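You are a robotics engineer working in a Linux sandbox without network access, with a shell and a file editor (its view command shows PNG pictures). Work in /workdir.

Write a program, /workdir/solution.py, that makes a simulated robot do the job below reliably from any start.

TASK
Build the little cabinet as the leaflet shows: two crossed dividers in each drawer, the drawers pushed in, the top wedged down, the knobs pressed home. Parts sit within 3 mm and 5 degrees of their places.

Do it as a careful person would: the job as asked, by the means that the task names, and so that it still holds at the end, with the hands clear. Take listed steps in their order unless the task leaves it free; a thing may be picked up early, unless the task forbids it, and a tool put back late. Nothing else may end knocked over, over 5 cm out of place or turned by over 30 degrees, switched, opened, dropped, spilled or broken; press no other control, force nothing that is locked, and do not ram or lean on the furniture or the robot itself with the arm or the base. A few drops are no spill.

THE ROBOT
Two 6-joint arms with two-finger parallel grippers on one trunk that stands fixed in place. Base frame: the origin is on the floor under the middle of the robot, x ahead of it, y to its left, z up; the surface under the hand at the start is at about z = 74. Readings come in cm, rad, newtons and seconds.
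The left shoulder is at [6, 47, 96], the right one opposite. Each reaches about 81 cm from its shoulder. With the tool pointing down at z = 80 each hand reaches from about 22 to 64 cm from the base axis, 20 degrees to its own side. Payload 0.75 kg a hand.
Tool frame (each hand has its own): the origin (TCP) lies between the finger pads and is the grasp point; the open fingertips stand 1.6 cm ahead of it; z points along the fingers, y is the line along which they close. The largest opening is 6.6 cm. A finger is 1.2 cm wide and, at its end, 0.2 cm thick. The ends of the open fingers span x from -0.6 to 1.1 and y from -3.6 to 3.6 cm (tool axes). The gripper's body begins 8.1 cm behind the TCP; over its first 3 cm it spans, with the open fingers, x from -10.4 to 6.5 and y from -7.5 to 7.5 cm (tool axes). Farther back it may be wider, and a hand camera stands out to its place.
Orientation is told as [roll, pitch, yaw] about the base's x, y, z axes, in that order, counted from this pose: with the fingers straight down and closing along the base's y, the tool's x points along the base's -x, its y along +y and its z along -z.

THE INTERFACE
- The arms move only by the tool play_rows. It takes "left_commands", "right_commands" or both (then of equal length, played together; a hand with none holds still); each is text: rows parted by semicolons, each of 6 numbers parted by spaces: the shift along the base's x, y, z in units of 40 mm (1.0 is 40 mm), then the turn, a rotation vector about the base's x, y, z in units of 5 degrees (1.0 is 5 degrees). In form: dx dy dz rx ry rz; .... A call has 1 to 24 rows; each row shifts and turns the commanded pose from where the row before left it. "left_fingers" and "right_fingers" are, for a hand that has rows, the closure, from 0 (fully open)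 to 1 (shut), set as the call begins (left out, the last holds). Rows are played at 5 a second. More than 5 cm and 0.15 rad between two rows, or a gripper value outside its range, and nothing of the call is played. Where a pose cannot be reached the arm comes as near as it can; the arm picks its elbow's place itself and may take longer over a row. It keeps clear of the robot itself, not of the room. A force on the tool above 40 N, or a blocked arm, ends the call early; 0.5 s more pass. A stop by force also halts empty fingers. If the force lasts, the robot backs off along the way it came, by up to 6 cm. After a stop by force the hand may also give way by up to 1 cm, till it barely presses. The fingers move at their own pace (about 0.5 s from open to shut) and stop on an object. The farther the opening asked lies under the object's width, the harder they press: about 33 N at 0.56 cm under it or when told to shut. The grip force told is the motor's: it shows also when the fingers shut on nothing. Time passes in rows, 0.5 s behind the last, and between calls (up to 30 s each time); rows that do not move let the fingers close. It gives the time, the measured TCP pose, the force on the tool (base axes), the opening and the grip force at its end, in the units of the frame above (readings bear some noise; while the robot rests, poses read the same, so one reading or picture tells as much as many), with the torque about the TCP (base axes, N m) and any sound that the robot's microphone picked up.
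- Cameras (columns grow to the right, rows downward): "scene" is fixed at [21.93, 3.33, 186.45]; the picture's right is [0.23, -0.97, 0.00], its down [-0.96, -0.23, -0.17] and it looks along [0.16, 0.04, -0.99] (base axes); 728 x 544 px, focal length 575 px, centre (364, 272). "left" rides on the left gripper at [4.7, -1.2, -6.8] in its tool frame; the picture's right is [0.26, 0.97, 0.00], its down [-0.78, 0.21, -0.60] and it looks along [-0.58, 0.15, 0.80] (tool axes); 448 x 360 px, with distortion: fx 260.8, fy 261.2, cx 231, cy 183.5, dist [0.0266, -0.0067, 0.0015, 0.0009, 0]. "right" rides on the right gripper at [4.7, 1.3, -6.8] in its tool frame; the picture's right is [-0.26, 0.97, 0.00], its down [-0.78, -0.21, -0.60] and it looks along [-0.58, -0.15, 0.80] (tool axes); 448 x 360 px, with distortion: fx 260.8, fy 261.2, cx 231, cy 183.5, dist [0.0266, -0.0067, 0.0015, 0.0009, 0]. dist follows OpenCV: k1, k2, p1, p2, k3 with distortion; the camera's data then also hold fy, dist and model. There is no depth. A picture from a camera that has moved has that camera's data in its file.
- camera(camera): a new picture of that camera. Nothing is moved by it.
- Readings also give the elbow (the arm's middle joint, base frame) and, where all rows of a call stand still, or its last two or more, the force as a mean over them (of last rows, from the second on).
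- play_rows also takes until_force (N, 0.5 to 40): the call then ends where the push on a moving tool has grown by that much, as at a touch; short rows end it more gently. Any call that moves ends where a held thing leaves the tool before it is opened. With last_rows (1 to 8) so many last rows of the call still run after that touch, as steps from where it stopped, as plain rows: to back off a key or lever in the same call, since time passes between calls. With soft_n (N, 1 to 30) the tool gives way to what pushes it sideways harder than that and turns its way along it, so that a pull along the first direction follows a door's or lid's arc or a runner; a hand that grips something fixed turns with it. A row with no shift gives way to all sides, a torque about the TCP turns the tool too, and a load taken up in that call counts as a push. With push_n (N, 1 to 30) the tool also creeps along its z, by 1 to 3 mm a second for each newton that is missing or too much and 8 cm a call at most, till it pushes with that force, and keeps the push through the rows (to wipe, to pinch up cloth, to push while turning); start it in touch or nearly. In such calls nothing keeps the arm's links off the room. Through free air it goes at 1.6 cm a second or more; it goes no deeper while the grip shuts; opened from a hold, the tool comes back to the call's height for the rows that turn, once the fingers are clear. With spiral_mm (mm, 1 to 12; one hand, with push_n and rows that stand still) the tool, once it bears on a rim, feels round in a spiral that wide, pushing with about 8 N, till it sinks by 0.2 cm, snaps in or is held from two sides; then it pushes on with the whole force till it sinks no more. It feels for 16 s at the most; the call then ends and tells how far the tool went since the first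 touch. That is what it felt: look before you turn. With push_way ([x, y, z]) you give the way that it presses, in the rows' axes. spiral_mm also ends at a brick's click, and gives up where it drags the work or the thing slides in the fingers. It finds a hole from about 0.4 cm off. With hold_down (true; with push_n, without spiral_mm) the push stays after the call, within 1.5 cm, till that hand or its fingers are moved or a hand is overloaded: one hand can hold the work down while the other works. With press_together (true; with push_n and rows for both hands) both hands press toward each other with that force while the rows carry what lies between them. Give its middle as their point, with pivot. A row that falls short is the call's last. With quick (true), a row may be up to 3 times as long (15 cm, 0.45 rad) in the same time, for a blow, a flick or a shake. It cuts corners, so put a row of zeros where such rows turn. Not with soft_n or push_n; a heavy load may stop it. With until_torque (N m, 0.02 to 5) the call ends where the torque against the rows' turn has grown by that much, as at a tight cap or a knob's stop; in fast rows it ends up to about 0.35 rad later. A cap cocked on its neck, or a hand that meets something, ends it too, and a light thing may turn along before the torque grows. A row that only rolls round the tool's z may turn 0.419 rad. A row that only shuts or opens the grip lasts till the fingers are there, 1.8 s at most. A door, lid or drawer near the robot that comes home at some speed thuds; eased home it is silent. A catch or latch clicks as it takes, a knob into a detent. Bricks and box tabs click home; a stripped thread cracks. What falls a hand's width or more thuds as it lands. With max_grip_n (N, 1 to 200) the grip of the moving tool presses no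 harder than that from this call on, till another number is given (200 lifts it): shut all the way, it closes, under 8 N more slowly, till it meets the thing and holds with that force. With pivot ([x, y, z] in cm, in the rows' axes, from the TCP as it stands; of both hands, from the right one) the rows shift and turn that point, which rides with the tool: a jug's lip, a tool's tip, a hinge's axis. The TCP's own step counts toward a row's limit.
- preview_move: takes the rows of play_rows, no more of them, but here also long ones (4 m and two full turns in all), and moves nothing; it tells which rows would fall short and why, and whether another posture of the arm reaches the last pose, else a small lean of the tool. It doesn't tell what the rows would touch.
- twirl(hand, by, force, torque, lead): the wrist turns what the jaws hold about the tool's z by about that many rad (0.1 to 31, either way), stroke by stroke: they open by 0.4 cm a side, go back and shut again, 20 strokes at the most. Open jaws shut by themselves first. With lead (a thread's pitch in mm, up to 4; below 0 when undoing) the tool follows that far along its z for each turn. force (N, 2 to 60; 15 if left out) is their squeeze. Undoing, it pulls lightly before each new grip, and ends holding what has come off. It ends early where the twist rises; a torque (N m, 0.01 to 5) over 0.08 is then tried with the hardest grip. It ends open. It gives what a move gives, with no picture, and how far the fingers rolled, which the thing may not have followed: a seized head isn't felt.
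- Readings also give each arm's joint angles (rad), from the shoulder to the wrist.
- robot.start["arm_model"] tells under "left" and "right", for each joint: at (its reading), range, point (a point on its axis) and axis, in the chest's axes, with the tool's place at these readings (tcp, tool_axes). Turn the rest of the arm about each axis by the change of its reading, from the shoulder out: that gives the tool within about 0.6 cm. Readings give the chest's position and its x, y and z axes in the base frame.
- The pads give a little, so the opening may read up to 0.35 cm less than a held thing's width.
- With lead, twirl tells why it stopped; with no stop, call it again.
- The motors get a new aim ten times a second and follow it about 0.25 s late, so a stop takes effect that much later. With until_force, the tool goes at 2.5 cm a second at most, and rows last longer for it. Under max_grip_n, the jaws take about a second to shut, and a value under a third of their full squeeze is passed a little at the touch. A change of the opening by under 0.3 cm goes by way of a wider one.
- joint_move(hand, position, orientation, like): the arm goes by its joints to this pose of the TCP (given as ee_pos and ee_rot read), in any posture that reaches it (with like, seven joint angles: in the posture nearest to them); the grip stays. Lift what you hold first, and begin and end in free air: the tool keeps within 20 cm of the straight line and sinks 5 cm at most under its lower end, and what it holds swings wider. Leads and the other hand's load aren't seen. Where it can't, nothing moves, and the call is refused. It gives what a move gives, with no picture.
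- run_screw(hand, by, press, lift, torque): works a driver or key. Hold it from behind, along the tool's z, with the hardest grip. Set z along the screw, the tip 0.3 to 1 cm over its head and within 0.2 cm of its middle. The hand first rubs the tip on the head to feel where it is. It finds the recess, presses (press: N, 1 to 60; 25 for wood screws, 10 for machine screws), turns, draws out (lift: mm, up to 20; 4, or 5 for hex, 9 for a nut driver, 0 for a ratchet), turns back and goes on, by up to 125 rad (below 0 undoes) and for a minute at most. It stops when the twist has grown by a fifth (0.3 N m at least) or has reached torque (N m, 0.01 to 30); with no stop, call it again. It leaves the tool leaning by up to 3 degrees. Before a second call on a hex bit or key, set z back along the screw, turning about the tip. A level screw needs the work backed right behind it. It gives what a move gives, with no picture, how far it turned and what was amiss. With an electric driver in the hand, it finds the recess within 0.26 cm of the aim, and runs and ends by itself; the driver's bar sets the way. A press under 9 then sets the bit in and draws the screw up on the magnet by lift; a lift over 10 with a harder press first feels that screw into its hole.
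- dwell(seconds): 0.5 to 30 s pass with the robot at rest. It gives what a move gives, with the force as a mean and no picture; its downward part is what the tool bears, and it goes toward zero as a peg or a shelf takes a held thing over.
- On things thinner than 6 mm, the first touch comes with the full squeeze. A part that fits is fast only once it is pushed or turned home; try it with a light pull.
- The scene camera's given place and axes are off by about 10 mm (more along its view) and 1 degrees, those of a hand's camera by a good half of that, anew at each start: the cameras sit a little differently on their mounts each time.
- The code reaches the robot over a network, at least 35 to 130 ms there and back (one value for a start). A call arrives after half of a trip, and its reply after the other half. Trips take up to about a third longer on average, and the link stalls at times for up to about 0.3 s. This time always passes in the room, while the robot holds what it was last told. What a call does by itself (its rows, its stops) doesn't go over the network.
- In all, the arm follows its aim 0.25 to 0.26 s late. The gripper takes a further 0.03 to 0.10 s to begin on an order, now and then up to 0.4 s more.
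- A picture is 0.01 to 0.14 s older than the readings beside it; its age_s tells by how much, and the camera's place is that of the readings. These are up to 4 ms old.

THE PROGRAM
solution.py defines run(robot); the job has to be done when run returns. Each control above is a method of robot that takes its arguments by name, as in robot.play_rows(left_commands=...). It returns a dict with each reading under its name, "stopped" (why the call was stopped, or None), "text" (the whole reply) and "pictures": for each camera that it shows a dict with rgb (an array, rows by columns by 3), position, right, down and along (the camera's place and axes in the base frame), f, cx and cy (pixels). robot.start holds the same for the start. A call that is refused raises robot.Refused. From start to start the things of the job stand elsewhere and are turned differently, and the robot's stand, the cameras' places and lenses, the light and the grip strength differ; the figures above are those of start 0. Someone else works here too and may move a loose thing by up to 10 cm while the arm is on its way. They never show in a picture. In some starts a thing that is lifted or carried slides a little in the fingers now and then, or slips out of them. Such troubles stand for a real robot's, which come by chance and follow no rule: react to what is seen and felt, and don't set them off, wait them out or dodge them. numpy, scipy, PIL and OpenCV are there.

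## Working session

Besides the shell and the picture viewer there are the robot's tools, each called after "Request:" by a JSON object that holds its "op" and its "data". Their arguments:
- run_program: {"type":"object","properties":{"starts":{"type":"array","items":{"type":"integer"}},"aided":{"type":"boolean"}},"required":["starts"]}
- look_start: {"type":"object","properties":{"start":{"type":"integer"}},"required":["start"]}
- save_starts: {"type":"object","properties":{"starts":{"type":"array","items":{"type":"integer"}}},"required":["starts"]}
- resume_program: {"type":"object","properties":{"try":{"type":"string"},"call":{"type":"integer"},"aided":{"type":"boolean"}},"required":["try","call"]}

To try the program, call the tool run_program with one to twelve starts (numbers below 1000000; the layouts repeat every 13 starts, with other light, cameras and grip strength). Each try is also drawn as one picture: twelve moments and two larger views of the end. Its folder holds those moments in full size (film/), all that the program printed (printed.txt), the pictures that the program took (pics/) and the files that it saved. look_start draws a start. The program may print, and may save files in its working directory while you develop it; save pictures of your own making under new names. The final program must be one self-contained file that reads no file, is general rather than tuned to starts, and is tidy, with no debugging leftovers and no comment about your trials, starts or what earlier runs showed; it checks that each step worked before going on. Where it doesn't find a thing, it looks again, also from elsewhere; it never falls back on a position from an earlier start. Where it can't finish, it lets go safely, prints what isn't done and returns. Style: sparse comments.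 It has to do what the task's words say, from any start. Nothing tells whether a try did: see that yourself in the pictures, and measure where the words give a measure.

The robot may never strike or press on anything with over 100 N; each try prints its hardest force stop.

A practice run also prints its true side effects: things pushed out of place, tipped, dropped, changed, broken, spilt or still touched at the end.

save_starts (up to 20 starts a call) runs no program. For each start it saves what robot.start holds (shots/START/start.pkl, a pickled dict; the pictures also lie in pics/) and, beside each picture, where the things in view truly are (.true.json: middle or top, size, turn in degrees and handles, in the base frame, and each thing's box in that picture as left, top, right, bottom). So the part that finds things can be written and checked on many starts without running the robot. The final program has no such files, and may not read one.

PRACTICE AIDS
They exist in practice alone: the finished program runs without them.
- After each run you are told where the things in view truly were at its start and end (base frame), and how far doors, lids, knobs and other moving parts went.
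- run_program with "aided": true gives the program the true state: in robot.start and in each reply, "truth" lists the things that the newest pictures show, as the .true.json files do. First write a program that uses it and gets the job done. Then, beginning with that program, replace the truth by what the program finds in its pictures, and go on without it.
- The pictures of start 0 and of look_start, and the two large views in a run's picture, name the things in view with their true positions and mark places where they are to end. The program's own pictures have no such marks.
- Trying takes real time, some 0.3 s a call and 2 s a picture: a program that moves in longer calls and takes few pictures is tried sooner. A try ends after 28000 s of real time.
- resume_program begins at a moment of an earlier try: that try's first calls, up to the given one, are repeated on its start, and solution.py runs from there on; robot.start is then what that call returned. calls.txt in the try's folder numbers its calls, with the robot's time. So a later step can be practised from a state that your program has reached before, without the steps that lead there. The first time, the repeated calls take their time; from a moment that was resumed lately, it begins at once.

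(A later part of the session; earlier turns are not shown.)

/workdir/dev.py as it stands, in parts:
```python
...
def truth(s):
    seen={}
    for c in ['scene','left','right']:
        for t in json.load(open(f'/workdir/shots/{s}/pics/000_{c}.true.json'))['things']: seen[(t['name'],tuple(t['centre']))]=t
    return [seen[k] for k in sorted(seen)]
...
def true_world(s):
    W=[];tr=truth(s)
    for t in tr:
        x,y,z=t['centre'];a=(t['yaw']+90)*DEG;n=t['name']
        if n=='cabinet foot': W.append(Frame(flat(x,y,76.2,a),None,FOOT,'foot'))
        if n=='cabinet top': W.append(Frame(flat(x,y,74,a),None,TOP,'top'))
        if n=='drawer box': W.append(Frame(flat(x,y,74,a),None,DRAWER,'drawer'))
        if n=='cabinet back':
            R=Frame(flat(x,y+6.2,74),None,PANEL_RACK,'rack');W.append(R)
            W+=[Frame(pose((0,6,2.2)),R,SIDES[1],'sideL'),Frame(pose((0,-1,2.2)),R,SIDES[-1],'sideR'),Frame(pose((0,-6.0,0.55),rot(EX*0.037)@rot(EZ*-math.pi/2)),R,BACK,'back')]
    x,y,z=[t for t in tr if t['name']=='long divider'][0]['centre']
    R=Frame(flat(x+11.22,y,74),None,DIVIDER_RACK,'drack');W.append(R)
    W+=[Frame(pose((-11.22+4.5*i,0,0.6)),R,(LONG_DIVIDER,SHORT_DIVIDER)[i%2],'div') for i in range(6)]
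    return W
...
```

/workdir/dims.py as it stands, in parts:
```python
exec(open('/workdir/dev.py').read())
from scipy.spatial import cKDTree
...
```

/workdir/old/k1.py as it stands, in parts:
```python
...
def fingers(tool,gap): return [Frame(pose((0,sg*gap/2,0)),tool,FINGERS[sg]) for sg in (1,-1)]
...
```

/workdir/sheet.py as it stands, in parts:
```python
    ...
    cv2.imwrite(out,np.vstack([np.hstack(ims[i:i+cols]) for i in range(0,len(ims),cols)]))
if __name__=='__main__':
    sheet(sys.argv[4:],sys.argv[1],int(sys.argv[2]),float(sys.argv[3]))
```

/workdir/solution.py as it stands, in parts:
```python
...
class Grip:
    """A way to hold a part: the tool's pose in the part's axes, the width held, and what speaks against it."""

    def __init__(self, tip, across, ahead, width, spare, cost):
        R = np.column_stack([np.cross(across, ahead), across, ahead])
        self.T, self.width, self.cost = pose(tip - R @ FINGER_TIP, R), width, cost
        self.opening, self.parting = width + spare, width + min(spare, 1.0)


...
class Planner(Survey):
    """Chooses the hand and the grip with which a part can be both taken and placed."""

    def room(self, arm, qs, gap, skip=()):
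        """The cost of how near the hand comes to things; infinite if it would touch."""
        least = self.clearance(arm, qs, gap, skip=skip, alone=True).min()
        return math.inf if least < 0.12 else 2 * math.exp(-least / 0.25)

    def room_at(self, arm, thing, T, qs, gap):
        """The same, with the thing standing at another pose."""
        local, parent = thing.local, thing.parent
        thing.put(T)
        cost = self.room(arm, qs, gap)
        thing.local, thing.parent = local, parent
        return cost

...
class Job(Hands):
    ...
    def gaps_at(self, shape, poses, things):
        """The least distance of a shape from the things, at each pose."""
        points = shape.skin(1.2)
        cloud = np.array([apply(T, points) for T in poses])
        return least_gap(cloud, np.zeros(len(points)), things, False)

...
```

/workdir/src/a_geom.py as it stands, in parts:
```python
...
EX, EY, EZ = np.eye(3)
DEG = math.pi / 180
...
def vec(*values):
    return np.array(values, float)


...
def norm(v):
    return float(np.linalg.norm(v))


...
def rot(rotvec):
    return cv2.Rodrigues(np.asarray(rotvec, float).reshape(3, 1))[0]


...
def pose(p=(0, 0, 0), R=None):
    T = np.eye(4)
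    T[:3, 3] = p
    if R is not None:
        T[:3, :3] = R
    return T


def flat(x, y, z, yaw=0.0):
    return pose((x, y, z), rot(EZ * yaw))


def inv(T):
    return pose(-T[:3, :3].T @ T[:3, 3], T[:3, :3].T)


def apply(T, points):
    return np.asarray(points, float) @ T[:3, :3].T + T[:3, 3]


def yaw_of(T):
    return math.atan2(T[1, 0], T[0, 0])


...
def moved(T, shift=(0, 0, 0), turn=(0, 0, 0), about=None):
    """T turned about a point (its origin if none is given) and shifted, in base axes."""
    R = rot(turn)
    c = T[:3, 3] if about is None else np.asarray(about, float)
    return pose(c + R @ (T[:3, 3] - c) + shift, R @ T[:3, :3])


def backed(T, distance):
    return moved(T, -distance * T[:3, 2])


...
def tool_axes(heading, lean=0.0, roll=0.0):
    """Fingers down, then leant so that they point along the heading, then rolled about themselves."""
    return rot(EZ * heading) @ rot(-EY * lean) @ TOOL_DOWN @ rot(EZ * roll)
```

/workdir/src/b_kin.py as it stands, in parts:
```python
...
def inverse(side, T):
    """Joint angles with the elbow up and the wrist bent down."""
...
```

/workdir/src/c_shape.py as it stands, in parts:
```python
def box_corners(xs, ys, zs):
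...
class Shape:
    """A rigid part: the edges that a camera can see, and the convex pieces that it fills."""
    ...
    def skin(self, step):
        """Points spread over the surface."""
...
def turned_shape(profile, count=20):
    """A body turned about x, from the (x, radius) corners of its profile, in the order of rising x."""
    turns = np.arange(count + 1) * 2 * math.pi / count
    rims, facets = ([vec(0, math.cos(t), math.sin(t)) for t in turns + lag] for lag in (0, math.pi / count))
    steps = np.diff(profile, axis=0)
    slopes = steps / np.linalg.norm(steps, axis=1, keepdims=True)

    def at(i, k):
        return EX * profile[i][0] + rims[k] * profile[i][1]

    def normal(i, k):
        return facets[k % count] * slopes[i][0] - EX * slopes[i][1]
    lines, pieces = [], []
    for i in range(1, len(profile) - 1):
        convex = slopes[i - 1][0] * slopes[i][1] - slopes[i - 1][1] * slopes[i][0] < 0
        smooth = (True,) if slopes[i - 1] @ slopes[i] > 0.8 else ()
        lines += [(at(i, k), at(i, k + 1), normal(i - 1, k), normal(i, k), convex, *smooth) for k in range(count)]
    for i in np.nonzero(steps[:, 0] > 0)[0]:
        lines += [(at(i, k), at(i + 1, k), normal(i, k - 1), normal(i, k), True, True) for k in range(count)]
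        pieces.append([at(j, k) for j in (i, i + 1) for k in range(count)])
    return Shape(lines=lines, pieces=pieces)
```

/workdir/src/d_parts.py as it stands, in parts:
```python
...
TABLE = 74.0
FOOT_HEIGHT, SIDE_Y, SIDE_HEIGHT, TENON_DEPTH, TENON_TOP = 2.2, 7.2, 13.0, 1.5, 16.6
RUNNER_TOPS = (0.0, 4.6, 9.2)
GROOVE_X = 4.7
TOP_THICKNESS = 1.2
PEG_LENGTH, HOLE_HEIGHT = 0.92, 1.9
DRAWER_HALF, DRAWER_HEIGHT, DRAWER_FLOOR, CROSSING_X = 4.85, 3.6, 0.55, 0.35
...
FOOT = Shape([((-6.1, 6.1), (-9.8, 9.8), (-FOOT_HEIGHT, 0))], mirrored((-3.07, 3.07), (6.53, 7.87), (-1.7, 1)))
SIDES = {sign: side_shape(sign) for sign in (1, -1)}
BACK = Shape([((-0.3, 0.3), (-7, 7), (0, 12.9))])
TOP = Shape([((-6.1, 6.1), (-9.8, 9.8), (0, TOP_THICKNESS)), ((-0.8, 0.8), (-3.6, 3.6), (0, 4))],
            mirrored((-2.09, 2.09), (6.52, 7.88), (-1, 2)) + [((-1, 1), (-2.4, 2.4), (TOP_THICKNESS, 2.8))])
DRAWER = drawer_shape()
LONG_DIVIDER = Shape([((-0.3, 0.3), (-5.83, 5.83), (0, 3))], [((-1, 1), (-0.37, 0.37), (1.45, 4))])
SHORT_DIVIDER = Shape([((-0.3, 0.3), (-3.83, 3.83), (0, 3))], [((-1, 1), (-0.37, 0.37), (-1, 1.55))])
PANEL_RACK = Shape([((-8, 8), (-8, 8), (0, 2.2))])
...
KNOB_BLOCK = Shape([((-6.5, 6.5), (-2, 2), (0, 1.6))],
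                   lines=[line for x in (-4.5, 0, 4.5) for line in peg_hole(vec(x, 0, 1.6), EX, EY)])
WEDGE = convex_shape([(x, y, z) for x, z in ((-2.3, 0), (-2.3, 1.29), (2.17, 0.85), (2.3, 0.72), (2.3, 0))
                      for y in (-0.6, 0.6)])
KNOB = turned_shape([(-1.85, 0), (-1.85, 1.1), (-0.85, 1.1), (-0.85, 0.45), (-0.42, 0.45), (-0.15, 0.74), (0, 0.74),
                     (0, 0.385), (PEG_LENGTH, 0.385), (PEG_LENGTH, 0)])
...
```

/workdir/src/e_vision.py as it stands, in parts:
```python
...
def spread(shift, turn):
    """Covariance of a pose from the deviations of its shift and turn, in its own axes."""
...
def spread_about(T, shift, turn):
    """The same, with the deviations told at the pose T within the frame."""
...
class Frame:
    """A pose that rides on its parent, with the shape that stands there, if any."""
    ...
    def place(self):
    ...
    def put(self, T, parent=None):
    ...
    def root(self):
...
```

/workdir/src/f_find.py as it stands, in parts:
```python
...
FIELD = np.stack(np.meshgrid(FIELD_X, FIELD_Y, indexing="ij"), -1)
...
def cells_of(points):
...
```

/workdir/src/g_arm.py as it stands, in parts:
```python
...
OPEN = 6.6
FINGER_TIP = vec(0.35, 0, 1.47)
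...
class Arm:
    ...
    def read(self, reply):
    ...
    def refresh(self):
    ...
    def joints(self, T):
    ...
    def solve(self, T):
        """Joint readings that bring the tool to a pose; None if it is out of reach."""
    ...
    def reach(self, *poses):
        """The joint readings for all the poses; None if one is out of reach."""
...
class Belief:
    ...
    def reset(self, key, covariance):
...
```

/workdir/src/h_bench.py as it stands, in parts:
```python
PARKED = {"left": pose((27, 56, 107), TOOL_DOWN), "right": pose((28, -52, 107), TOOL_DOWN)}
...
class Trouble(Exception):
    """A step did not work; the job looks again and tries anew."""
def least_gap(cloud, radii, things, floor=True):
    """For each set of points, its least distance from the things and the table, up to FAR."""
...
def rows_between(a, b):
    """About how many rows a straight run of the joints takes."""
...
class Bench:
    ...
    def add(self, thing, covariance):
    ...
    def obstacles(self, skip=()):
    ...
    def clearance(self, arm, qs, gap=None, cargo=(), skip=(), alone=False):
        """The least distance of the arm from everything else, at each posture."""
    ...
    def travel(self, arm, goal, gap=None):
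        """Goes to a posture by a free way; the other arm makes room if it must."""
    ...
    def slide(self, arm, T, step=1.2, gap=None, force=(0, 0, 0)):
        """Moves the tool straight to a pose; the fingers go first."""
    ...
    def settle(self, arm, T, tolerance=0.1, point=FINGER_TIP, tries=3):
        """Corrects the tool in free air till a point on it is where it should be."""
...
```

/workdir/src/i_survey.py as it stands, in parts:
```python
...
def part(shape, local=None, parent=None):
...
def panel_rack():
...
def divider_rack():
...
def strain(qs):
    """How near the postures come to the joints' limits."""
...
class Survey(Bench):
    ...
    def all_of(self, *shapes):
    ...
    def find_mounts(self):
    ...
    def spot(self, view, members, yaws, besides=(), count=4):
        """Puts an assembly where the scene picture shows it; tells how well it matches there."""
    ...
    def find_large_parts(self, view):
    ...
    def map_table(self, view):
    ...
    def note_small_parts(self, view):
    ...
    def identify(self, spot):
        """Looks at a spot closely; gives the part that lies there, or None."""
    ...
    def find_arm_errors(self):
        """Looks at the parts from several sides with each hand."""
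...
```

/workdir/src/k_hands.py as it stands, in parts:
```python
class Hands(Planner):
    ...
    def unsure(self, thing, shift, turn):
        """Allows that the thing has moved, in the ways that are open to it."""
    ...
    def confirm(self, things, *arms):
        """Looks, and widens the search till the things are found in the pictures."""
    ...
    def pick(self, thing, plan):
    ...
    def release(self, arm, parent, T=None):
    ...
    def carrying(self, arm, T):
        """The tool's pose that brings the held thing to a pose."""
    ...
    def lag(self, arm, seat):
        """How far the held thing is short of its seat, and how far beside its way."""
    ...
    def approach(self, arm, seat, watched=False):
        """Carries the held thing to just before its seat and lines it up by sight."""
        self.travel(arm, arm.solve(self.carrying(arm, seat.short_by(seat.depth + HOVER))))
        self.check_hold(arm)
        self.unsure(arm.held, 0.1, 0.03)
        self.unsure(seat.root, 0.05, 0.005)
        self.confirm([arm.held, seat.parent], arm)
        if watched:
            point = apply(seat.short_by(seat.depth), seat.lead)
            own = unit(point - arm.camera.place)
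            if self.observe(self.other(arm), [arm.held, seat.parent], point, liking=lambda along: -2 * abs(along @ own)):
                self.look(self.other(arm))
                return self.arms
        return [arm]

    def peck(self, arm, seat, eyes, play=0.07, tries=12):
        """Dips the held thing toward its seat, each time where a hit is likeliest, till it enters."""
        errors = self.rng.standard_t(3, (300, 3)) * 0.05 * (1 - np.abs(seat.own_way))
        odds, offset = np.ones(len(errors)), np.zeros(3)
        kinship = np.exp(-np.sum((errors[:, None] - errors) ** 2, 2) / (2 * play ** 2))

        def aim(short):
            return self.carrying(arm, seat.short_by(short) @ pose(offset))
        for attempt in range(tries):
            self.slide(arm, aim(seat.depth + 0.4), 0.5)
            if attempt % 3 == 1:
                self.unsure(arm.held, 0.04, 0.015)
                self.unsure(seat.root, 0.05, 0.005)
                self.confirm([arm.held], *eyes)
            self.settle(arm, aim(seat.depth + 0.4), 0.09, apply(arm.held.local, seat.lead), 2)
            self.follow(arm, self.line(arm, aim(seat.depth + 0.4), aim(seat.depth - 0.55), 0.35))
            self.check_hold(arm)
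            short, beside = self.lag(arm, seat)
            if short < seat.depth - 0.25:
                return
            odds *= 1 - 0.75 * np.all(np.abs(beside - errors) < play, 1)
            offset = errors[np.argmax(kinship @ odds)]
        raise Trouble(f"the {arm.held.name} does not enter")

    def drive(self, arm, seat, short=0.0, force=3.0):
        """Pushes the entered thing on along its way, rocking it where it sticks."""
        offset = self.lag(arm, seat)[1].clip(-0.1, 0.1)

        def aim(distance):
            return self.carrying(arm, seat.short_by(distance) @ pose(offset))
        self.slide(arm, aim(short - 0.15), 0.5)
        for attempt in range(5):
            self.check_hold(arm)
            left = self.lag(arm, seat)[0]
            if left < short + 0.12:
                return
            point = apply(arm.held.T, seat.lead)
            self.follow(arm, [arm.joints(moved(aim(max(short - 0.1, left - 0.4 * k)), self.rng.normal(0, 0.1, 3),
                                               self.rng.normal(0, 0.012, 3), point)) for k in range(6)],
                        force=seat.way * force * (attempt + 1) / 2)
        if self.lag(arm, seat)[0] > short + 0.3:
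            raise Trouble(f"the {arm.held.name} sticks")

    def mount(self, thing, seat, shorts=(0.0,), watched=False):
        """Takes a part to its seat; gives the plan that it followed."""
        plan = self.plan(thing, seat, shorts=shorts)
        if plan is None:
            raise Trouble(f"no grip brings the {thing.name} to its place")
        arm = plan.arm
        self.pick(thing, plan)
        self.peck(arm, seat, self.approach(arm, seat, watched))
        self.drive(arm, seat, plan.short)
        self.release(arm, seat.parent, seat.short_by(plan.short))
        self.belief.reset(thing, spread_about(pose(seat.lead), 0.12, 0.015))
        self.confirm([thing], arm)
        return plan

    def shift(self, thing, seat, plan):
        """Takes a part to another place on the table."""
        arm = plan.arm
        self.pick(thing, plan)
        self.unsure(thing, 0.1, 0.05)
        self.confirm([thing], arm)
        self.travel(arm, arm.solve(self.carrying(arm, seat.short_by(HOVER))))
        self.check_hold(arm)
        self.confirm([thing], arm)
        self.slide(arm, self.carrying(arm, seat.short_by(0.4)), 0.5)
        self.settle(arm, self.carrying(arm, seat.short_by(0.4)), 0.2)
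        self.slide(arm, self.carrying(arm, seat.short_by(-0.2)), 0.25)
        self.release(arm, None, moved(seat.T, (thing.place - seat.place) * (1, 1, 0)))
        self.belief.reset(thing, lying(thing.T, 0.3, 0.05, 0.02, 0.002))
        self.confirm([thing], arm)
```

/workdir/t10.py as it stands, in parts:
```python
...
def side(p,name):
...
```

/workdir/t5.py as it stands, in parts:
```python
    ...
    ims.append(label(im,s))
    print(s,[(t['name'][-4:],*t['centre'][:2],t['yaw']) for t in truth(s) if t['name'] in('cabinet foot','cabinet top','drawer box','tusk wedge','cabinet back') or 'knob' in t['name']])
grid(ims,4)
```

View /workdir/v/a.png

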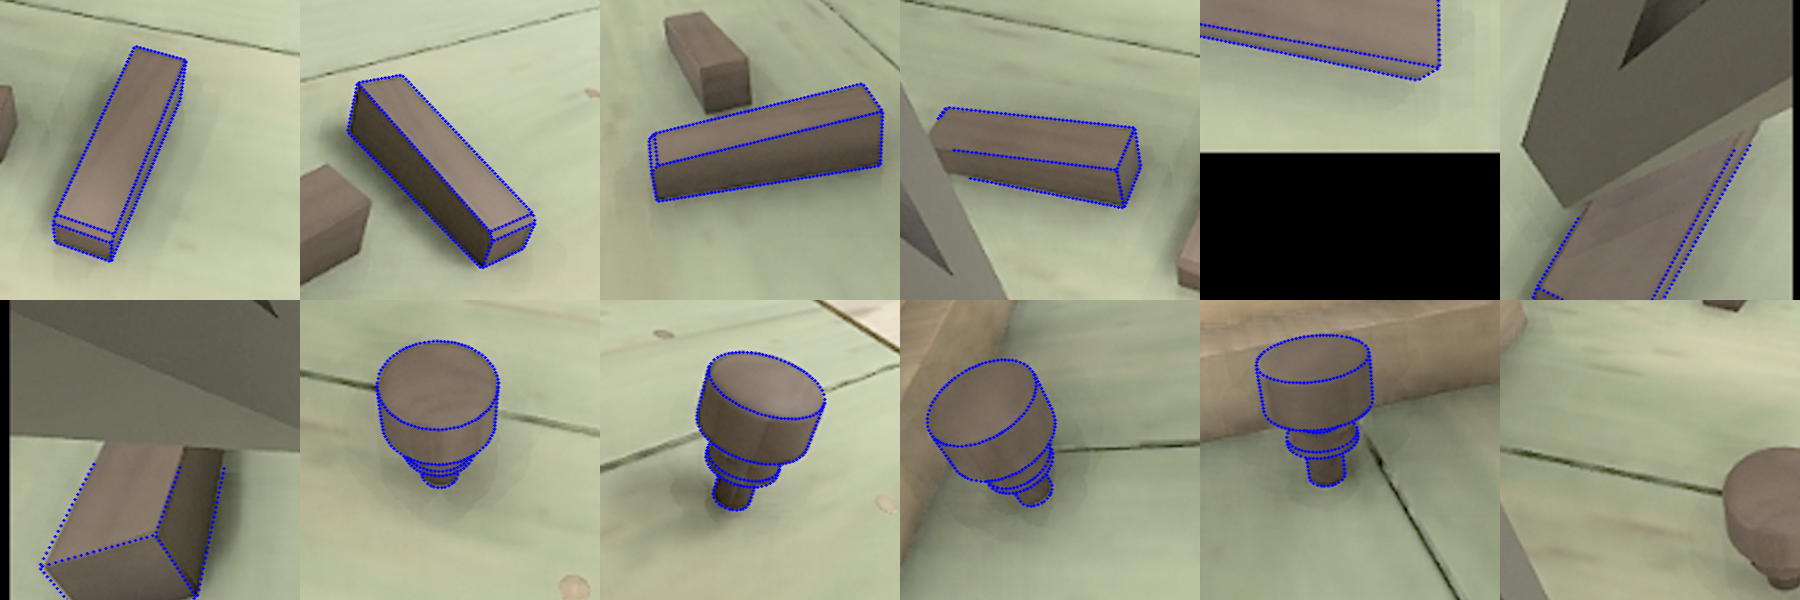

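```bash
cd /workdir && python3 - <<'E'
f='src/c_shape.py';s=open(f).read()
s=s.replace('''    """A body turned about x, from the (x, radius) corners of its profile, in the order of rising x."""''','''    """A body turned about x, seen by its outline, from the (x, radius) corners of its profile as x rises."""''')
s=s.replace('''        convex = slopes[i - 1][0] * slopes[i][1] - slopes[i - 1][1] * slopes[i][0] < 0
        smooth = (True,) if slopes[i - 1] @ slopes[i] > 0.8 else ()
        lines += [(at(i, k), at(i, k + 1), normal(i - 1, k), normal(i, k), convex, *smooth) for k in range(count)]
''','''        if slopes[i - 1][0] * slopes[i][1] < slopes[i - 1][1] * slopes[i][0]:
            lines += [(at(i, k), at(i, k + 1), normal(i - 1, k), normal(i, k), True, True) for k in range(count)]
''')
open(f,'w').write(s)
E
cat > src/j_plan.py <<'E'
STAND_OFF, LIFT, HOVER = 5.0, 2.6, 1.2
HALF_TURN = flat(0, 0, 0, math.pi)
TIP_CORNERS = FINGER_TIP + box_corners((-0.49, 0.49), (-0.18, 0.18), (0,))


class Grip:
    """A way to hold a part: the tool's pose in the part's axes, the width held, and what speaks against it."""

    def __init__(self, tip, across, ahead, width, spare, cost):
        R = np.column_stack([np.cross(across, ahead), across, ahead])
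        self.T, self.width, self.cost = pose(tip - R @ FINGER_TIP, R), width, cost
        self.opening, self.parting = min(width + spare, OPEN), width + min(spare, 1.0)


def fan(middles, across, width, leans, beyond=1.0, spare=1.6, cost=0.0, down=-EZ, best=0):
    """Grips whose tips reach beyond each middle, leant about the line of closing by so many degrees."""
    return [Grip(middle + beyond * ahead, flip * across, ahead, width, spare, cost + ((lean - best) / 70) ** 2)
            for lean in (range(-leans, leans + 1, 10) if isinstance(leans, int) else leans)
            for ahead in [rot(across * lean * DEG) @ down] for middle in middles for flip in (1, -1)]


def low_fan(x, across, width, leans, cost=0.0, best=0):
    """Grips on a low part, with the tips just above what it lies on."""
    return [grip for lean in leans for grip in fan([(x, 0, 0.25 + 0.49 * abs(math.sin(lean * DEG)))], across, width,
                                                   [lean], 0, cost=cost, best=best)]


def pushes(point, way):
    """Poses of the shut fingers whose foremost edge bears on a point along the way."""
    basis = rot(np.cross(-EZ, way) * QUARTER) if abs(way[2]) < 0.5 else np.eye(3)
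    for heading, lean, roll in itertools.product(range(0, 360, 30), (15, 30, 45, 60), range(0, 360, 45)):
        R = basis @ tool_axes(heading * DEG, lean * DEG, roll * DEG)
        corners = TIP_CORNERS @ R.T
        foremost = corners[corners @ way > (corners @ way).max() - 0.03].mean(0)
        if R[2, 2] < -0.15:
            yield Grip(point - foremost + R @ FINGER_TIP, R[:, 1], R[:, 2], 0, 0, (lean / 50) ** 2)


class Kind:
    """How parts of one shape are handled: their mass, their grips, and the turns, each with its cost, that a grip allows."""

    def __init__(self, mass, grips, likes=((HALF_TURN, 0),)):
        self.mass, self.grips, self.likes = mass, grips, [(np.eye(4), 0), *likes]


SIDE_GRIPS = fan([(0, 0, 14.9)], EX, 4.0, 70) + fan([(0, 0, 12.9)], EY, 1.2, 70, cost=3)
KINDS = {
    FOOT: Kind(0.31, fan([(0, y, -0.5) for y in (-8.83, 8.83)], EY, 1.93, 40, 0.8, 0.65)),
    SIDES[1]: Kind(0.11, SIDE_GRIPS, ()),
    SIDES[-1]: Kind(0.11, SIDE_GRIPS, ()),
    BACK: Kind(0.065, [grip for y in (0, -1.5, 1.5, -3, 3) for grip in fan([(0, y, 12.1)], EX, 0.6, 70, cost=0.1 * y * y)]),
    TOP: Kind(0.19, fan([(0, 0, 3.3)], EX, 1.6, 50, 1.2)),
    DRAWER: Kind(0.17, fan([(-4.05, y, 2.6) for y in (-1.9, 1.9)], EX, 1.6, 50), ()),
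    LONG_DIVIDER: Kind(0.012, fan([(0, y, 2.4) for y in (-1.5, 1.5)], EX, 0.6, 50)),
    SHORT_DIVIDER: Kind(0.008, fan([(0, y, 2.4) for y in (-1.8, 1.8)], EX, 0.6, 50)),
    WEDGE: Kind(0.005, low_fan(-1.5, EY, 1.2, range(-45, 1, 9), best=-25) + low_fan(-1.5, EY, 1.2, range(9, 46, 9), 1)
                + low_fan(0, EY, 1.2, range(-45, 46, 9), 2) + low_fan(0, EX, 4.6, range(-45, 46, 9), 2.5),
                [(moved(np.eye(4), turn=EZ * skew * DEG, about=(-1, 0, 0)), abs(skew) / 10) for skew in (-24, -12, 12, 24)]),
    KNOB: Kind(0.005, [grip for roll in range(-90, 91, 15) for grip in fan(
        [(-1.35, 0, 0)], rot(EX * roll * DEG) @ EY, 2.2, (15, 25, 35, 45), 0.55, down=EX, best=25)],
        [(pose(R=rot(EX * roll * DEG)), 0) for roll in range(15, 360, 15)]),
}


class Seat(Frame):
    """Where a part belongs. In its own axes: its leading point, its way in, and the offset at which it enters best."""

    def __init__(self, local, parent=None, depth=0.0, lead=(0, 0, 0), way=-EZ, entry=(0, 0, 0), shorts=(0.0,)):
        super().__init__(local, parent)
        self.depth, self.shorts = depth, shorts
        self.lead, self.own_way, self.entry = vec(*lead), way, vec(*entry)

    @property
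    def way(self):
        return self.T[:3, :3] @ self.own_way

    def short_by(self, distance, beside=0):
        return self.T @ pose(beside - distance * self.own_way)


class Plan:
    def __init__(self, cost, arm, grip, like=None, short=0.0):
        self.cost, self.arm, self.grip, self.like, self.short = cost, arm, grip, like, short


class Planner(Survey):
    """Chooses the hand and the grip with which a part can be both taken and placed."""

    def room(self, arm, qs, gap, skip=()):
        """The cost of how near the hand comes to things; infinite if it would touch."""
        least = self.clearance(arm, qs, gap, skip=skip, alone=True).min()
        return math.inf if least < 0.12 else 2 * math.exp(-least / 0.25)

    def room_at(self, arm, thing, T, qs, gap):
        """The same, with the thing standing at another pose."""
        local, parent = thing.local, thing.parent
        thing.put(T)
        cost = self.room(arm, qs, gap)
        thing.local, thing.parent = local, parent
        return cost

    def placings(self, thing, seat, arms):
        """Plans that bring the thing to its seat, or as little short of it as the hand has room for."""
        found = []
        for arm, grip in itertools.product(arms, KINDS[thing.shape].grips):
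            hover = seat.short_by(seat.depth + HOVER) @ grip.T
            if hover[2, 2] > -0.15 or arm.solve(hover) is None:
                continue
            options = []
            for short in seat.shorts:
                T = seat.short_by(short) @ grip.T
                qs = arm.reach(T, backed(T, 4), hover)
                if qs and all(option.cost > grip.cost + strain(qs) + 0.3 * short for option in options):
                    cost = grip.cost + strain(qs) + 0.3 * short + self.room_at(
                        arm, thing, seat.short_by(short, seat.entry), qs[:2], grip.parting)
                    if cost < math.inf:
                        options.append(Plan(cost + self.room(arm, qs[2:], grip.width, [thing]), arm, grip, None, short))
            found += sorted(options, key=lambda option: option.cost)[:1]
        return [placing for placing in found if placing.cost < math.inf]

    def plan(self, thing, placings, start=None):
        """The best of the placings for which the thing can also be taken from its start; None if there is none."""
        start, options = thing.T if start is None else start, []
        for placing, (like, extra) in itertools.product(placings, KINDS[thing.shape].likes):
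            T = start @ like @ placing.grip.T
            qs = T[2, 2] < -0.15 and placing.arm.reach(T, backed(T, STAND_OFF), moved(T, LIFT * EZ))
            if qs:
                cost = placing.cost + extra + strain(qs) + 0.03 * abs(qs[0][5]) + 0.3 * (1 + T[2, 2])
                options.append((Plan(cost, placing.arm, placing.grip, like, placing.short), qs))
        best = Plan(math.inf, None, None)
        for plan, qs in sorted(options, key=lambda option: option[0].cost)[:400]:
            if plan.cost < best.cost:
                plan.cost += self.room_at(plan.arm, thing, start, qs[:2], plan.grip.opening)
                best = min(best, plan, key=lambda option: option.cost)
        return best if best.arm else None

    def plan_push(self, thing, seat, point, arms):
        """The hand and its pose for pushing the thing home from where it stands; None if there is none."""
        options = []
        for arm, grip in itertools.product(arms, list(pushes(point, seat.own_way))):
            first = thing.T @ pose(-1.5 * seat.own_way) @ grip.T
            qs = arm.reach(seat.short_by(0.4) @ grip.T, first, seat.short_by(-0.5) @ grip.T)
            if qs:
                options.append((Plan(grip.cost + strain(qs) + 0.01 * rows_between(arm.q, qs[1]), arm, grip), qs))
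        best = Plan(math.inf, None, None)
        for plan, qs in sorted(options, key=lambda option: option[0].cost)[:200]:
            if plan.cost < best.cost:
                plan.cost += self.room_at(plan.arm, thing, seat.T, qs[:1], 0) + self.room(plan.arm, qs[1:2], 0)
                best = min(best, plan, key=lambda option: option.cost)
        return best if best.arm else None

    def gaps_at(self, shape, poses, things):
        """The least distance of a shape from the things, at each pose."""
        points = shape.skin(1.2)
        cloud = np.array([apply(T, points) for T in poses])
        return least_gap(cloud, np.zeros(len(points)), things, False)

    def on_the_table(self, shape, T):
        cells = np.round(cells_of(apply(T, shape.middle + 1.1 * (shape.corners - shape.middle)))).astype(int)
        return bool(np.all((cells >= 0) & (cells < self.table.shape)) and self.table[tuple(cells.T)].all())

    def free_places(self, thing, rest, near, count=400):
        """Poses on the table, about a point and the nearest first, at which the thing would have room."""
        offsets = self.rng.normal(0, 12, (count, 2))
        poses = [flat(*(near + offset), 0, self.rng.uniform(-math.pi, math.pi)) @ rest
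                 for offset in offsets[np.argsort(np.linalg.norm(offsets, axis=1))]]
        gaps = self.gaps_at(thing.shape, poses, self.obstacles([thing]))
        return [T for T, gap in zip(poses, gaps) if gap > 2 and self.on_the_table(thing.shape, T)]

    def plan_relay(self, thing, placings):
        """A place on the table from which the thing can be taken to its seat, and the plan that puts it there."""
        found, rest = [], RESTS[thing.shape][0]
        for T in self.free_places(thing, rest, vec(33, 0))[:120]:
            onward = len(found) < 4 and self.plan(thing, placings, T)
            plan = onward and self.plan(thing, self.placings(thing, Seat(T), self.arms))
            if plan:
                found.append((onward.cost + plan.cost, Seat(T), plan))
        return min(found, key=lambda entry: entry[0])[1:] if found else None
E
python3 - <<'E'
f='/workdir/src/k_hands.py';s=open(f).read()
s=s.replace("self.travel(arm, arm.solve(self.carrying(arm, seat.short_by(seat.depth + HOVER))))","self.travel(arm, arm.solve(self.carrying(arm, seat.short_by(seat.depth + HOVER, seat.entry))))")
s=s.replace("return self.carrying(arm, seat.short_by(short) @ pose(offset))","return self.carrying(arm, seat.short_by(short, seat.entry + offset))")
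s=s.replace("np.abs(beside - errors) < play","np.abs(beside - seat.entry - errors) < play")
s=s.replace('''        offset = self.lag(arm, seat)[1].clip(-0.1, 0.1)
''','''        offset = self.lag(arm, seat)[1].clip(-0.1, 0.1) * (seat.entry == 0) + 0.5 * seat.entry
''')
s=s.replace("return self.carrying(arm, seat.short_by(distance) @ pose(offset))","return self.carrying(arm, seat.short_by(distance, offset))")
a=s.index("    def mount(");b=s.index("    def shift(")
s=s[:a]+'''    def push(self, thing, seat, point, force=3.0, arms=None):
        """Pushes the thing home with the shut fingers."""
        plan = self.plan_push(thing, seat, vec(*point), arms or self.arms)
        if plan is None:
            raise Trouble(f"no hand reaches the {thing.name} to push it")
        arm = plan.arm

        def before(distance):
            return thing.T @ pose(-distance * seat.own_way) @ plan.grip.T
        self.travel(arm, arm.solve(before(1.5)), 0)
        self.confirm([thing], arm)
        self.slide(arm, before(0.5), 0.5)
        self.settle(arm, before(0.5), 0.12)
        home = seat.short_by(-0.2) @ plan.grip.T
        self.slide(arm, home, 0.4, force=seat.way * 1.5)
        self.follow(arm, [arm.joints(home)] * 4, force=seat.way * force)
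        left = -apply(inv(seat.T) @ arm.tool.T @ inv(plan.grip.T), point) @ seat.own_way + point @ seat.own_way
        thing.put(seat.short_by(max(left, 0)), seat.parent)
        self.belief.reset(thing, spread(0.05 + 0.15 * np.abs(seat.own_way), 0.01))
        self.unsure(seat.root, 0.15, 0.01)
        self.slide(arm, seat.short_by(3) @ plan.grip.T, 0.8)
        self.confirm([thing], arm)

    def mount(self, thing, seat, watched=False):
        """Takes a part to its seat, by way of another place if it must; gives the plan that it followed."""
        placings = self.placings(thing, seat, self.arms)
        plan = self.plan(thing, placings)
        if plan is None and thing.shape in RESTS:
            relay = self.plan_relay(thing, placings)
            if relay:
                self.shift(thing, *relay)
                plan = self.plan(thing, placings)
        if plan is None:
            raise Trouble(f"no grip brings the {thing.name} to its place")
        arm = plan.arm
        self.pick(thing, plan)
        self.peck(arm, seat, self.approach(arm, seat, watched))
        self.drive(arm, seat, plan.short)
        self.release(arm, seat.parent, seat.short_by(plan.short * (seat.way[2] > -0.5)))
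        self.belief.reset(thing, spread_about(pose(seat.lead), 0.12, 0.015))
        self.confirm([thing], arm)
        return plan

'''+s[b:]
open(f,'w').write(s)
E
cat > src/l_job.py <<'E'
BUILDING_ROOM = Shape([((-7, 8), (-10.1, 10.1), (-2.2, 17)), ((-18, 0), (-7.5, 7.5), (-0.6, 13))])


def side_seat(foot, sign):
    return Seat(pose((0, sign * SIDE_Y, 0)), foot, TENON_DEPTH, (0, 0, -TENON_DEPTH))


def back_seat(foot):
    return Seat(pose((GROOVE_X, 0, 0)), foot, SIDE_HEIGHT, shorts=(0.0, 0.7, 1.4, 2.1, 2.8))


def divider_seat(drawer, shape):
    return Seat(flat(CROSSING_X, 0, DRAWER_FLOOR, QUARTER * (shape is SHORT_DIVIDER)), drawer, DRAWER_HEIGHT - DRAWER_FLOOR)


def drawer_seat(foot, level):
    return Seat(pose((-0.55, 0, RUNNER_TOPS[level])), foot, 9.9, (DRAWER_HALF, 0, 1.8), EX,
                (0, 0, 0.25 if level == 2 else 0.1), (0.0, 2.0, 3.0, 3.7, 4.3, 5.0))


def top_seat(foot):
    return Seat(pose((0, 0, SIDE_HEIGHT)), foot, TENON_TOP - SIDE_HEIGHT)


def wedge_seat(foot, sign):
    return Seat(flat(0, sign * SIDE_Y, SIDE_HEIGHT + TOP_THICKNESS, -sign * QUARTER), foot, 2.9, (2.3, 0, 0.4), EX,
                (0, 0, 0.15), (0.8, 1.2))


def knob_seat(drawer):
    return Seat(pose((-DRAWER_HALF, 0, HOLE_HEIGHT)), drawer, PEG_LENGTH, (PEG_LENGTH, 0, 0), EX)


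class Job(Hands):
    """The leaflet's steps."""

    def begin(self):
        self.find_mounts()
        for arm in self.arms:
            self.place_joints(arm, PARKED[arm.side])
        view = self.view()
        self.find_large_parts(view)
        self.map_table(view)
        self.find_arm_errors()
        self.look(None)
        self.map_table(self.views[0])
        self.note_small_parts(self.views[0])

    def sites(self, things):
        """Poses of the foot at which there is room to build, the handiest first."""
        places = [vec(x, y, yaw * DEG) for x in np.arange(36, 53, 1.0) for y in np.arange(-6, 15, 1.0)
                  for yaw in range(-20, 21, 10)]
        poses = [flat(x, y, TABLE + FOOT_HEIGHT, yaw) for x, y, yaw in places]
        gaps = self.gaps_at(BUILDING_ROOM, poses, things)
        costs = [((x - 42) / 6) ** 2 + ((y - 1) / 5) ** 2 + ((yaw - 0.05) / 0.25) ** 2 + 4 * math.exp(-max(gap, 0) / 0.8)
                 for (x, y, yaw), gap in zip(places, gaps)]
        return [poses[k] for k in np.argsort(costs) if gaps[k] > 0.3]

    def set_foot(self):
        foot = self.the(FOOT)
        for site in self.sites(self.obstacles([foot]))[:12]:
            plan = self.plan(foot, self.placings(foot, Seat(site), self.arms))
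            if plan:
                return self.shift(foot, Seat(site), plan)
        raise Trouble("the foot cannot be moved to a place with room to build")

    def set_side(self, sign):
        self.mount(self.the(SIDES[sign]), side_seat(self.the(FOOT), sign), watched=True)

    def set_back(self):
        self.mount(self.the(BACK), back_seat(self.the(FOOT)), watched=True)

    def set_divider(self, drawer, shape):
        divider = next(thing for thing in self.all_of(shape) if thing.root.shape is not DRAWER)
        self.mount(divider, divider_seat(drawer, shape))

    def set_drawer(self, drawer, level):
        seat = drawer_seat(self.the(FOOT), level)
        if self.mount(drawer, seat, watched=True).short:
            self.push(drawer, seat, vec(-DRAWER_HALF, 0, 2.95))

    def set_top(self):
        self.mount(self.the(TOP), top_seat(self.the(FOOT)), watched=True)

    def small_part(self, shape):
        """A wedge or a knob that lies on the table."""
        for _ in range(8):
            loose = [thing for thing in self.all_of(shape) if thing.parent is None]
            if loose:
                return loose[0]
            if not self.spots:
                break
            self.identify(min(self.spots, key=lambda spot: spot.shape is not shape))
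        raise Trouble(f"no {NAMES[shape]} is to be seen")

    def set_wedge(self, sign):
        self.mount(self.small_part(WEDGE), wedge_seat(self.the(FOOT), sign), watched=True)

    def set_knob(self, drawer):
        self.mount(self.small_part(KNOB), knob_seat(drawer), watched=True)
E
cat > mock.py <<'E'
exec(open('/workdir/dev.py').read())
KNOBS={0:[(50.6,-24),(36,-42.3),(40,13.2)],1:[(72.3,-22.4),(49,-30),(44,-42)],2:[(45,-23.5),(59.5,-33),(51.2,-41.8)],3:[(66.5,-10.5),(38.9,-38.7),(61,-31.8)],4:[(47.9,-33),(72,-30),(35,-37)],
 5:[(65,-19.7),(55.5,-22.6),(49.7,-24)],6:[(62,-38.2),(38,-40.7),(34,-48)],7:[(68.9,-32.7),(62.5,-41.5),(49,-48)],8:[(31.2,-51.8),(23.7,-3),(36.3,-46.8)],9:[(64.4,-28.6),(42.7,-33),(55,-40)],10:[(32.2,-40.2),(38,-43),(63,-15)],11:[(50,-24),(42,-33),(35,-34)],12:[(60,-24.8),(35,-32.2),(55,-35)]}
WEDGES={9:[(32.7,-47.8,5),(46.4,-49.4,9)]}
class FakeRobot:
    def __init__(s,n): s.start=start(n)
class Mock(Job):
    verbose=True
    def __init__(s,n):
        s.n=n;s.t=0;s.calls=0;s.pics=0;s.worst=9;s.trace=[]
        super().__init__(FakeRobot(n))
    def place_joints(s,arm,T):
        arm.q=inverse(arm.side,T);arm.refresh();s.t+=2
    def follow(s,arm,qs,gap=None,force=(0,0,0)):
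        s.t+=0.2*len(qs)+0.6;s.calls+=1
        if gap is not None:
            arm.gap=gap if gap>0 else s._w
        arm.q=np.array(qs[-1]);arm.refresh()
    def tell(s,what,thing,plan,T):
        if s.verbose: print('    %s %s %s cost %.2f lean %.0f short %.1f'%(what,thing.name,plan.arm.side,plan.cost,math.acos(min(1,-T[2,2]))/DEG,plan.short),'tip',apply(plan.grip.T,FINGER_TIP).round(1),'z',plan.grip.T[:3,2].round(1),'x',plan.grip.T[:3,0].round(1))
        s.trace.append((what+thing.name,plan.arm.side[0],plan.cost))
    def grasp(s,thing,plan):
        s._w=plan.grip.width;s.tell('',thing,plan,thing.T@plan.like@plan.grip.T)
        super().grasp(thing,plan);s._w=0
    def plan_push(s,thing,*a):
        plan=super().plan_push(thing,*a)
        if plan: s.tell('push',thing,plan,thing.T@plan.grip.T)
        return plan
    def look(s,*arms):
        s.pics+=len(arms);s.views=[];return {t:1.0 for t in s.things}
    def setup(s):
        for arm in s.arms: s.place_joints(arm,PARKED[arm.side])
        n=s.n;W=[]
        for t in truth(n):
            x,y,z=t['centre'];a=(t['yaw']+90)*DEG;nm=t['name']
            M=None
            if nm=='cabinet foot': M=[part(FOOT)]
            if nm=='cabinet top': M=[part(TOP)]
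            if nm=='drawer box': M=[part(DRAWER)]
            if nm=='tusk wedge': W.append((x,y,t['yaw']))
            if nm=='cabinet back':
                M=panel_rack();y+=6.2;a=0;s.add(part(KNOB_BLOCK,flat(x-15,y-16.5,74)),spread(0.1,0.01))
            if M:
                M[0].local=flat(x,y,0,a)@M[0].local
                for m in M: s.add(m,spread(0.1,0.01))
        for x,y,a in WEDGES.get(n,W): s.add(part(WEDGE,flat(x,y,74,(a+180)*DEG)),spread(0.1,0.01))
        for x,y in KNOBS[n]: s.add(part(KNOB,flat(x,y,0)@RESTS[KNOB][0]),spread(0.1,0.01))
        x,y,z=[t for t in truth(n) if t['name']=='long divider'][0]['centre']
        M=divider_rack();M[0].local=flat(x+11.22,y,74)
        for m in M: s.add(m,spread(0.1,0.01))
        R=s.the(PANEL_RACK).place;edge=R[0]-27.3
        s.table=(FIELD[...,0]>edge)&(FIELD[...,1]>-45)&(FIELD[...,0]<75)
        s.fixtures.append(Frame(np.eye(4),None,Shape(pieces=[[(x+0.25*r,y+R[1]+13.5,74+r) for x,y in((R[0]+19,7),(R[0]+19,50),(90,7),(90,50)) for r in(0,30)]])))
    def steps(m):
        D=sorted(m.all_of(DRAWER),key=lambda d:d.place[0])
        steps=[('foot',m.set_foot),('sideL',lambda:m.set_side(1)),('sideR',lambda:m.set_side(-1)),('back',m.set_back)]
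        steps+=[('div',lambda d=d,sh=sh:m.set_divider(d,sh)) for d in D for sh in(LONG_DIVIDER,SHORT_DIVIDER)]
        steps+=[('drawer',lambda k=k:m.set_drawer(D[k],k)) for k in range(3)]+[('top',m.set_top)]
        steps+=[('wedge',lambda k=k:m.set_wedge(k)) for k in (1,-1)]+[('knob',lambda d=d:m.set_knob(d)) for d in D]
        return steps
if __name__=='__main__':
  Mock.verbose='-q' not in sys.argv
  for n in [int(a) for a in sys.argv[1:] if a.isdigit()]:
    m=Mock(n);m.setup();t00=time.time()
    for name,f in m.steps():
        t=time.time();t0=m.t
        try: f()
        except Trouble as e: print('  !!',name,e);break
        if m.verbose: print('  ',name,'cpu %.1f sim %.0f'%(time.time()-t,m.t-t0))
    F=m.the(FOOT);print(n,'site',F.place[:2].round(0),round(yaw_of(F.T)/DEG),'sim %.0f cpu %.0f'%(m.t,time.time()-t00),' '.join('%s:%s%.1f'%(a.replace(' ','')[:5],b,c) for a,b,c in m.trace))
E
timeout 500 python3 mock.py 2
```

```text
     foot left cost 1.23 lean 0 short 0.0 tip [ 0.   8.8 -1.3] z [ 0.  0. -1.] x [-1.  0.  0.]
   foot cpu 2.3 sim 17
     left side right cost 1.40 lean 50 short 0.0 tip [ 0.   0.8 14.3] z [ 0.   0.8 -0.6] x [-0.   0.6  0.8]
   sideL cpu 0.6 sim 31
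     right side right cost 0.55 lean 20 short 0.0 tip [ 0.   0.3 14. ] z [ 0.   0.3 -0.9] x [ 0.  -0.9 -0.3]
   sideR cpu 4.8 sim 22
     back right cost 2.13 lean 50 short 2.1 tip [ 0.   0.8 11.5] z [ 0.   0.8 -0.6] x [ 0.  -0.6 -0.8]
   back cpu 1.5 sim 35
     long divider left cost 0.87 lean 0 short 0.0 tip [0.  1.5 1.4] z [ 0.  0. -1.] x [ 0. -1.  0.]
   div cpu 0.3 sim 24
     short divider left cost 0.80 lean 0 short 0.0 tip [ 0.  -1.8  1.4] z [ 0.  0. -1.] x [-0.  1.  0.]
   div cpu 0.3 sim 26
     long divider left cost 0.76 lean 0 short 0.0 tip [0.  1.5 1.4] z [ 0.  0. -1.] x [ 0. -1.  0.]
   div cpu 0.3 sim 25
     short divider left cost 0.75 lean 0 short 0.0 tip [ 0.  -1.8  1.4] z [ 0.  0. -1.] x [-0.  1.  0.]
   div cpu 0.4 sim 25
     long divider left cost 1.16 lean 0 short 0.0 tip [0.  1.5 1.4] z [ 0.  0. -1.] x [ 0. -1.  0.]
   div cpu 0.3 sim 24
     short divider left cost 0.99 lean 10 short 0.0 tip [0.  1.6 1.4] z [ 0.  -0.2 -1. ] x [ 0.   1.  -0.2]
   div cpu 0.3 sim 26
     drawer left cost 2.01 lean 0 short 5.0 tip [-4.  -1.9  1.6] z [ 0.  0. -1.] x [-0.  1.  0.]
  !! drawer the left arm finds no free way
2 site [42.  6.] 0 sim 274 cpu 13 foot:l1.2 lefts:r1.4 right:r0.6 back:r2.1 longd:l0.9 short:l0.8 longd:l0.8 short:l0.8 longd:l1.2 short:l1.0 drawe:l2.0
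```

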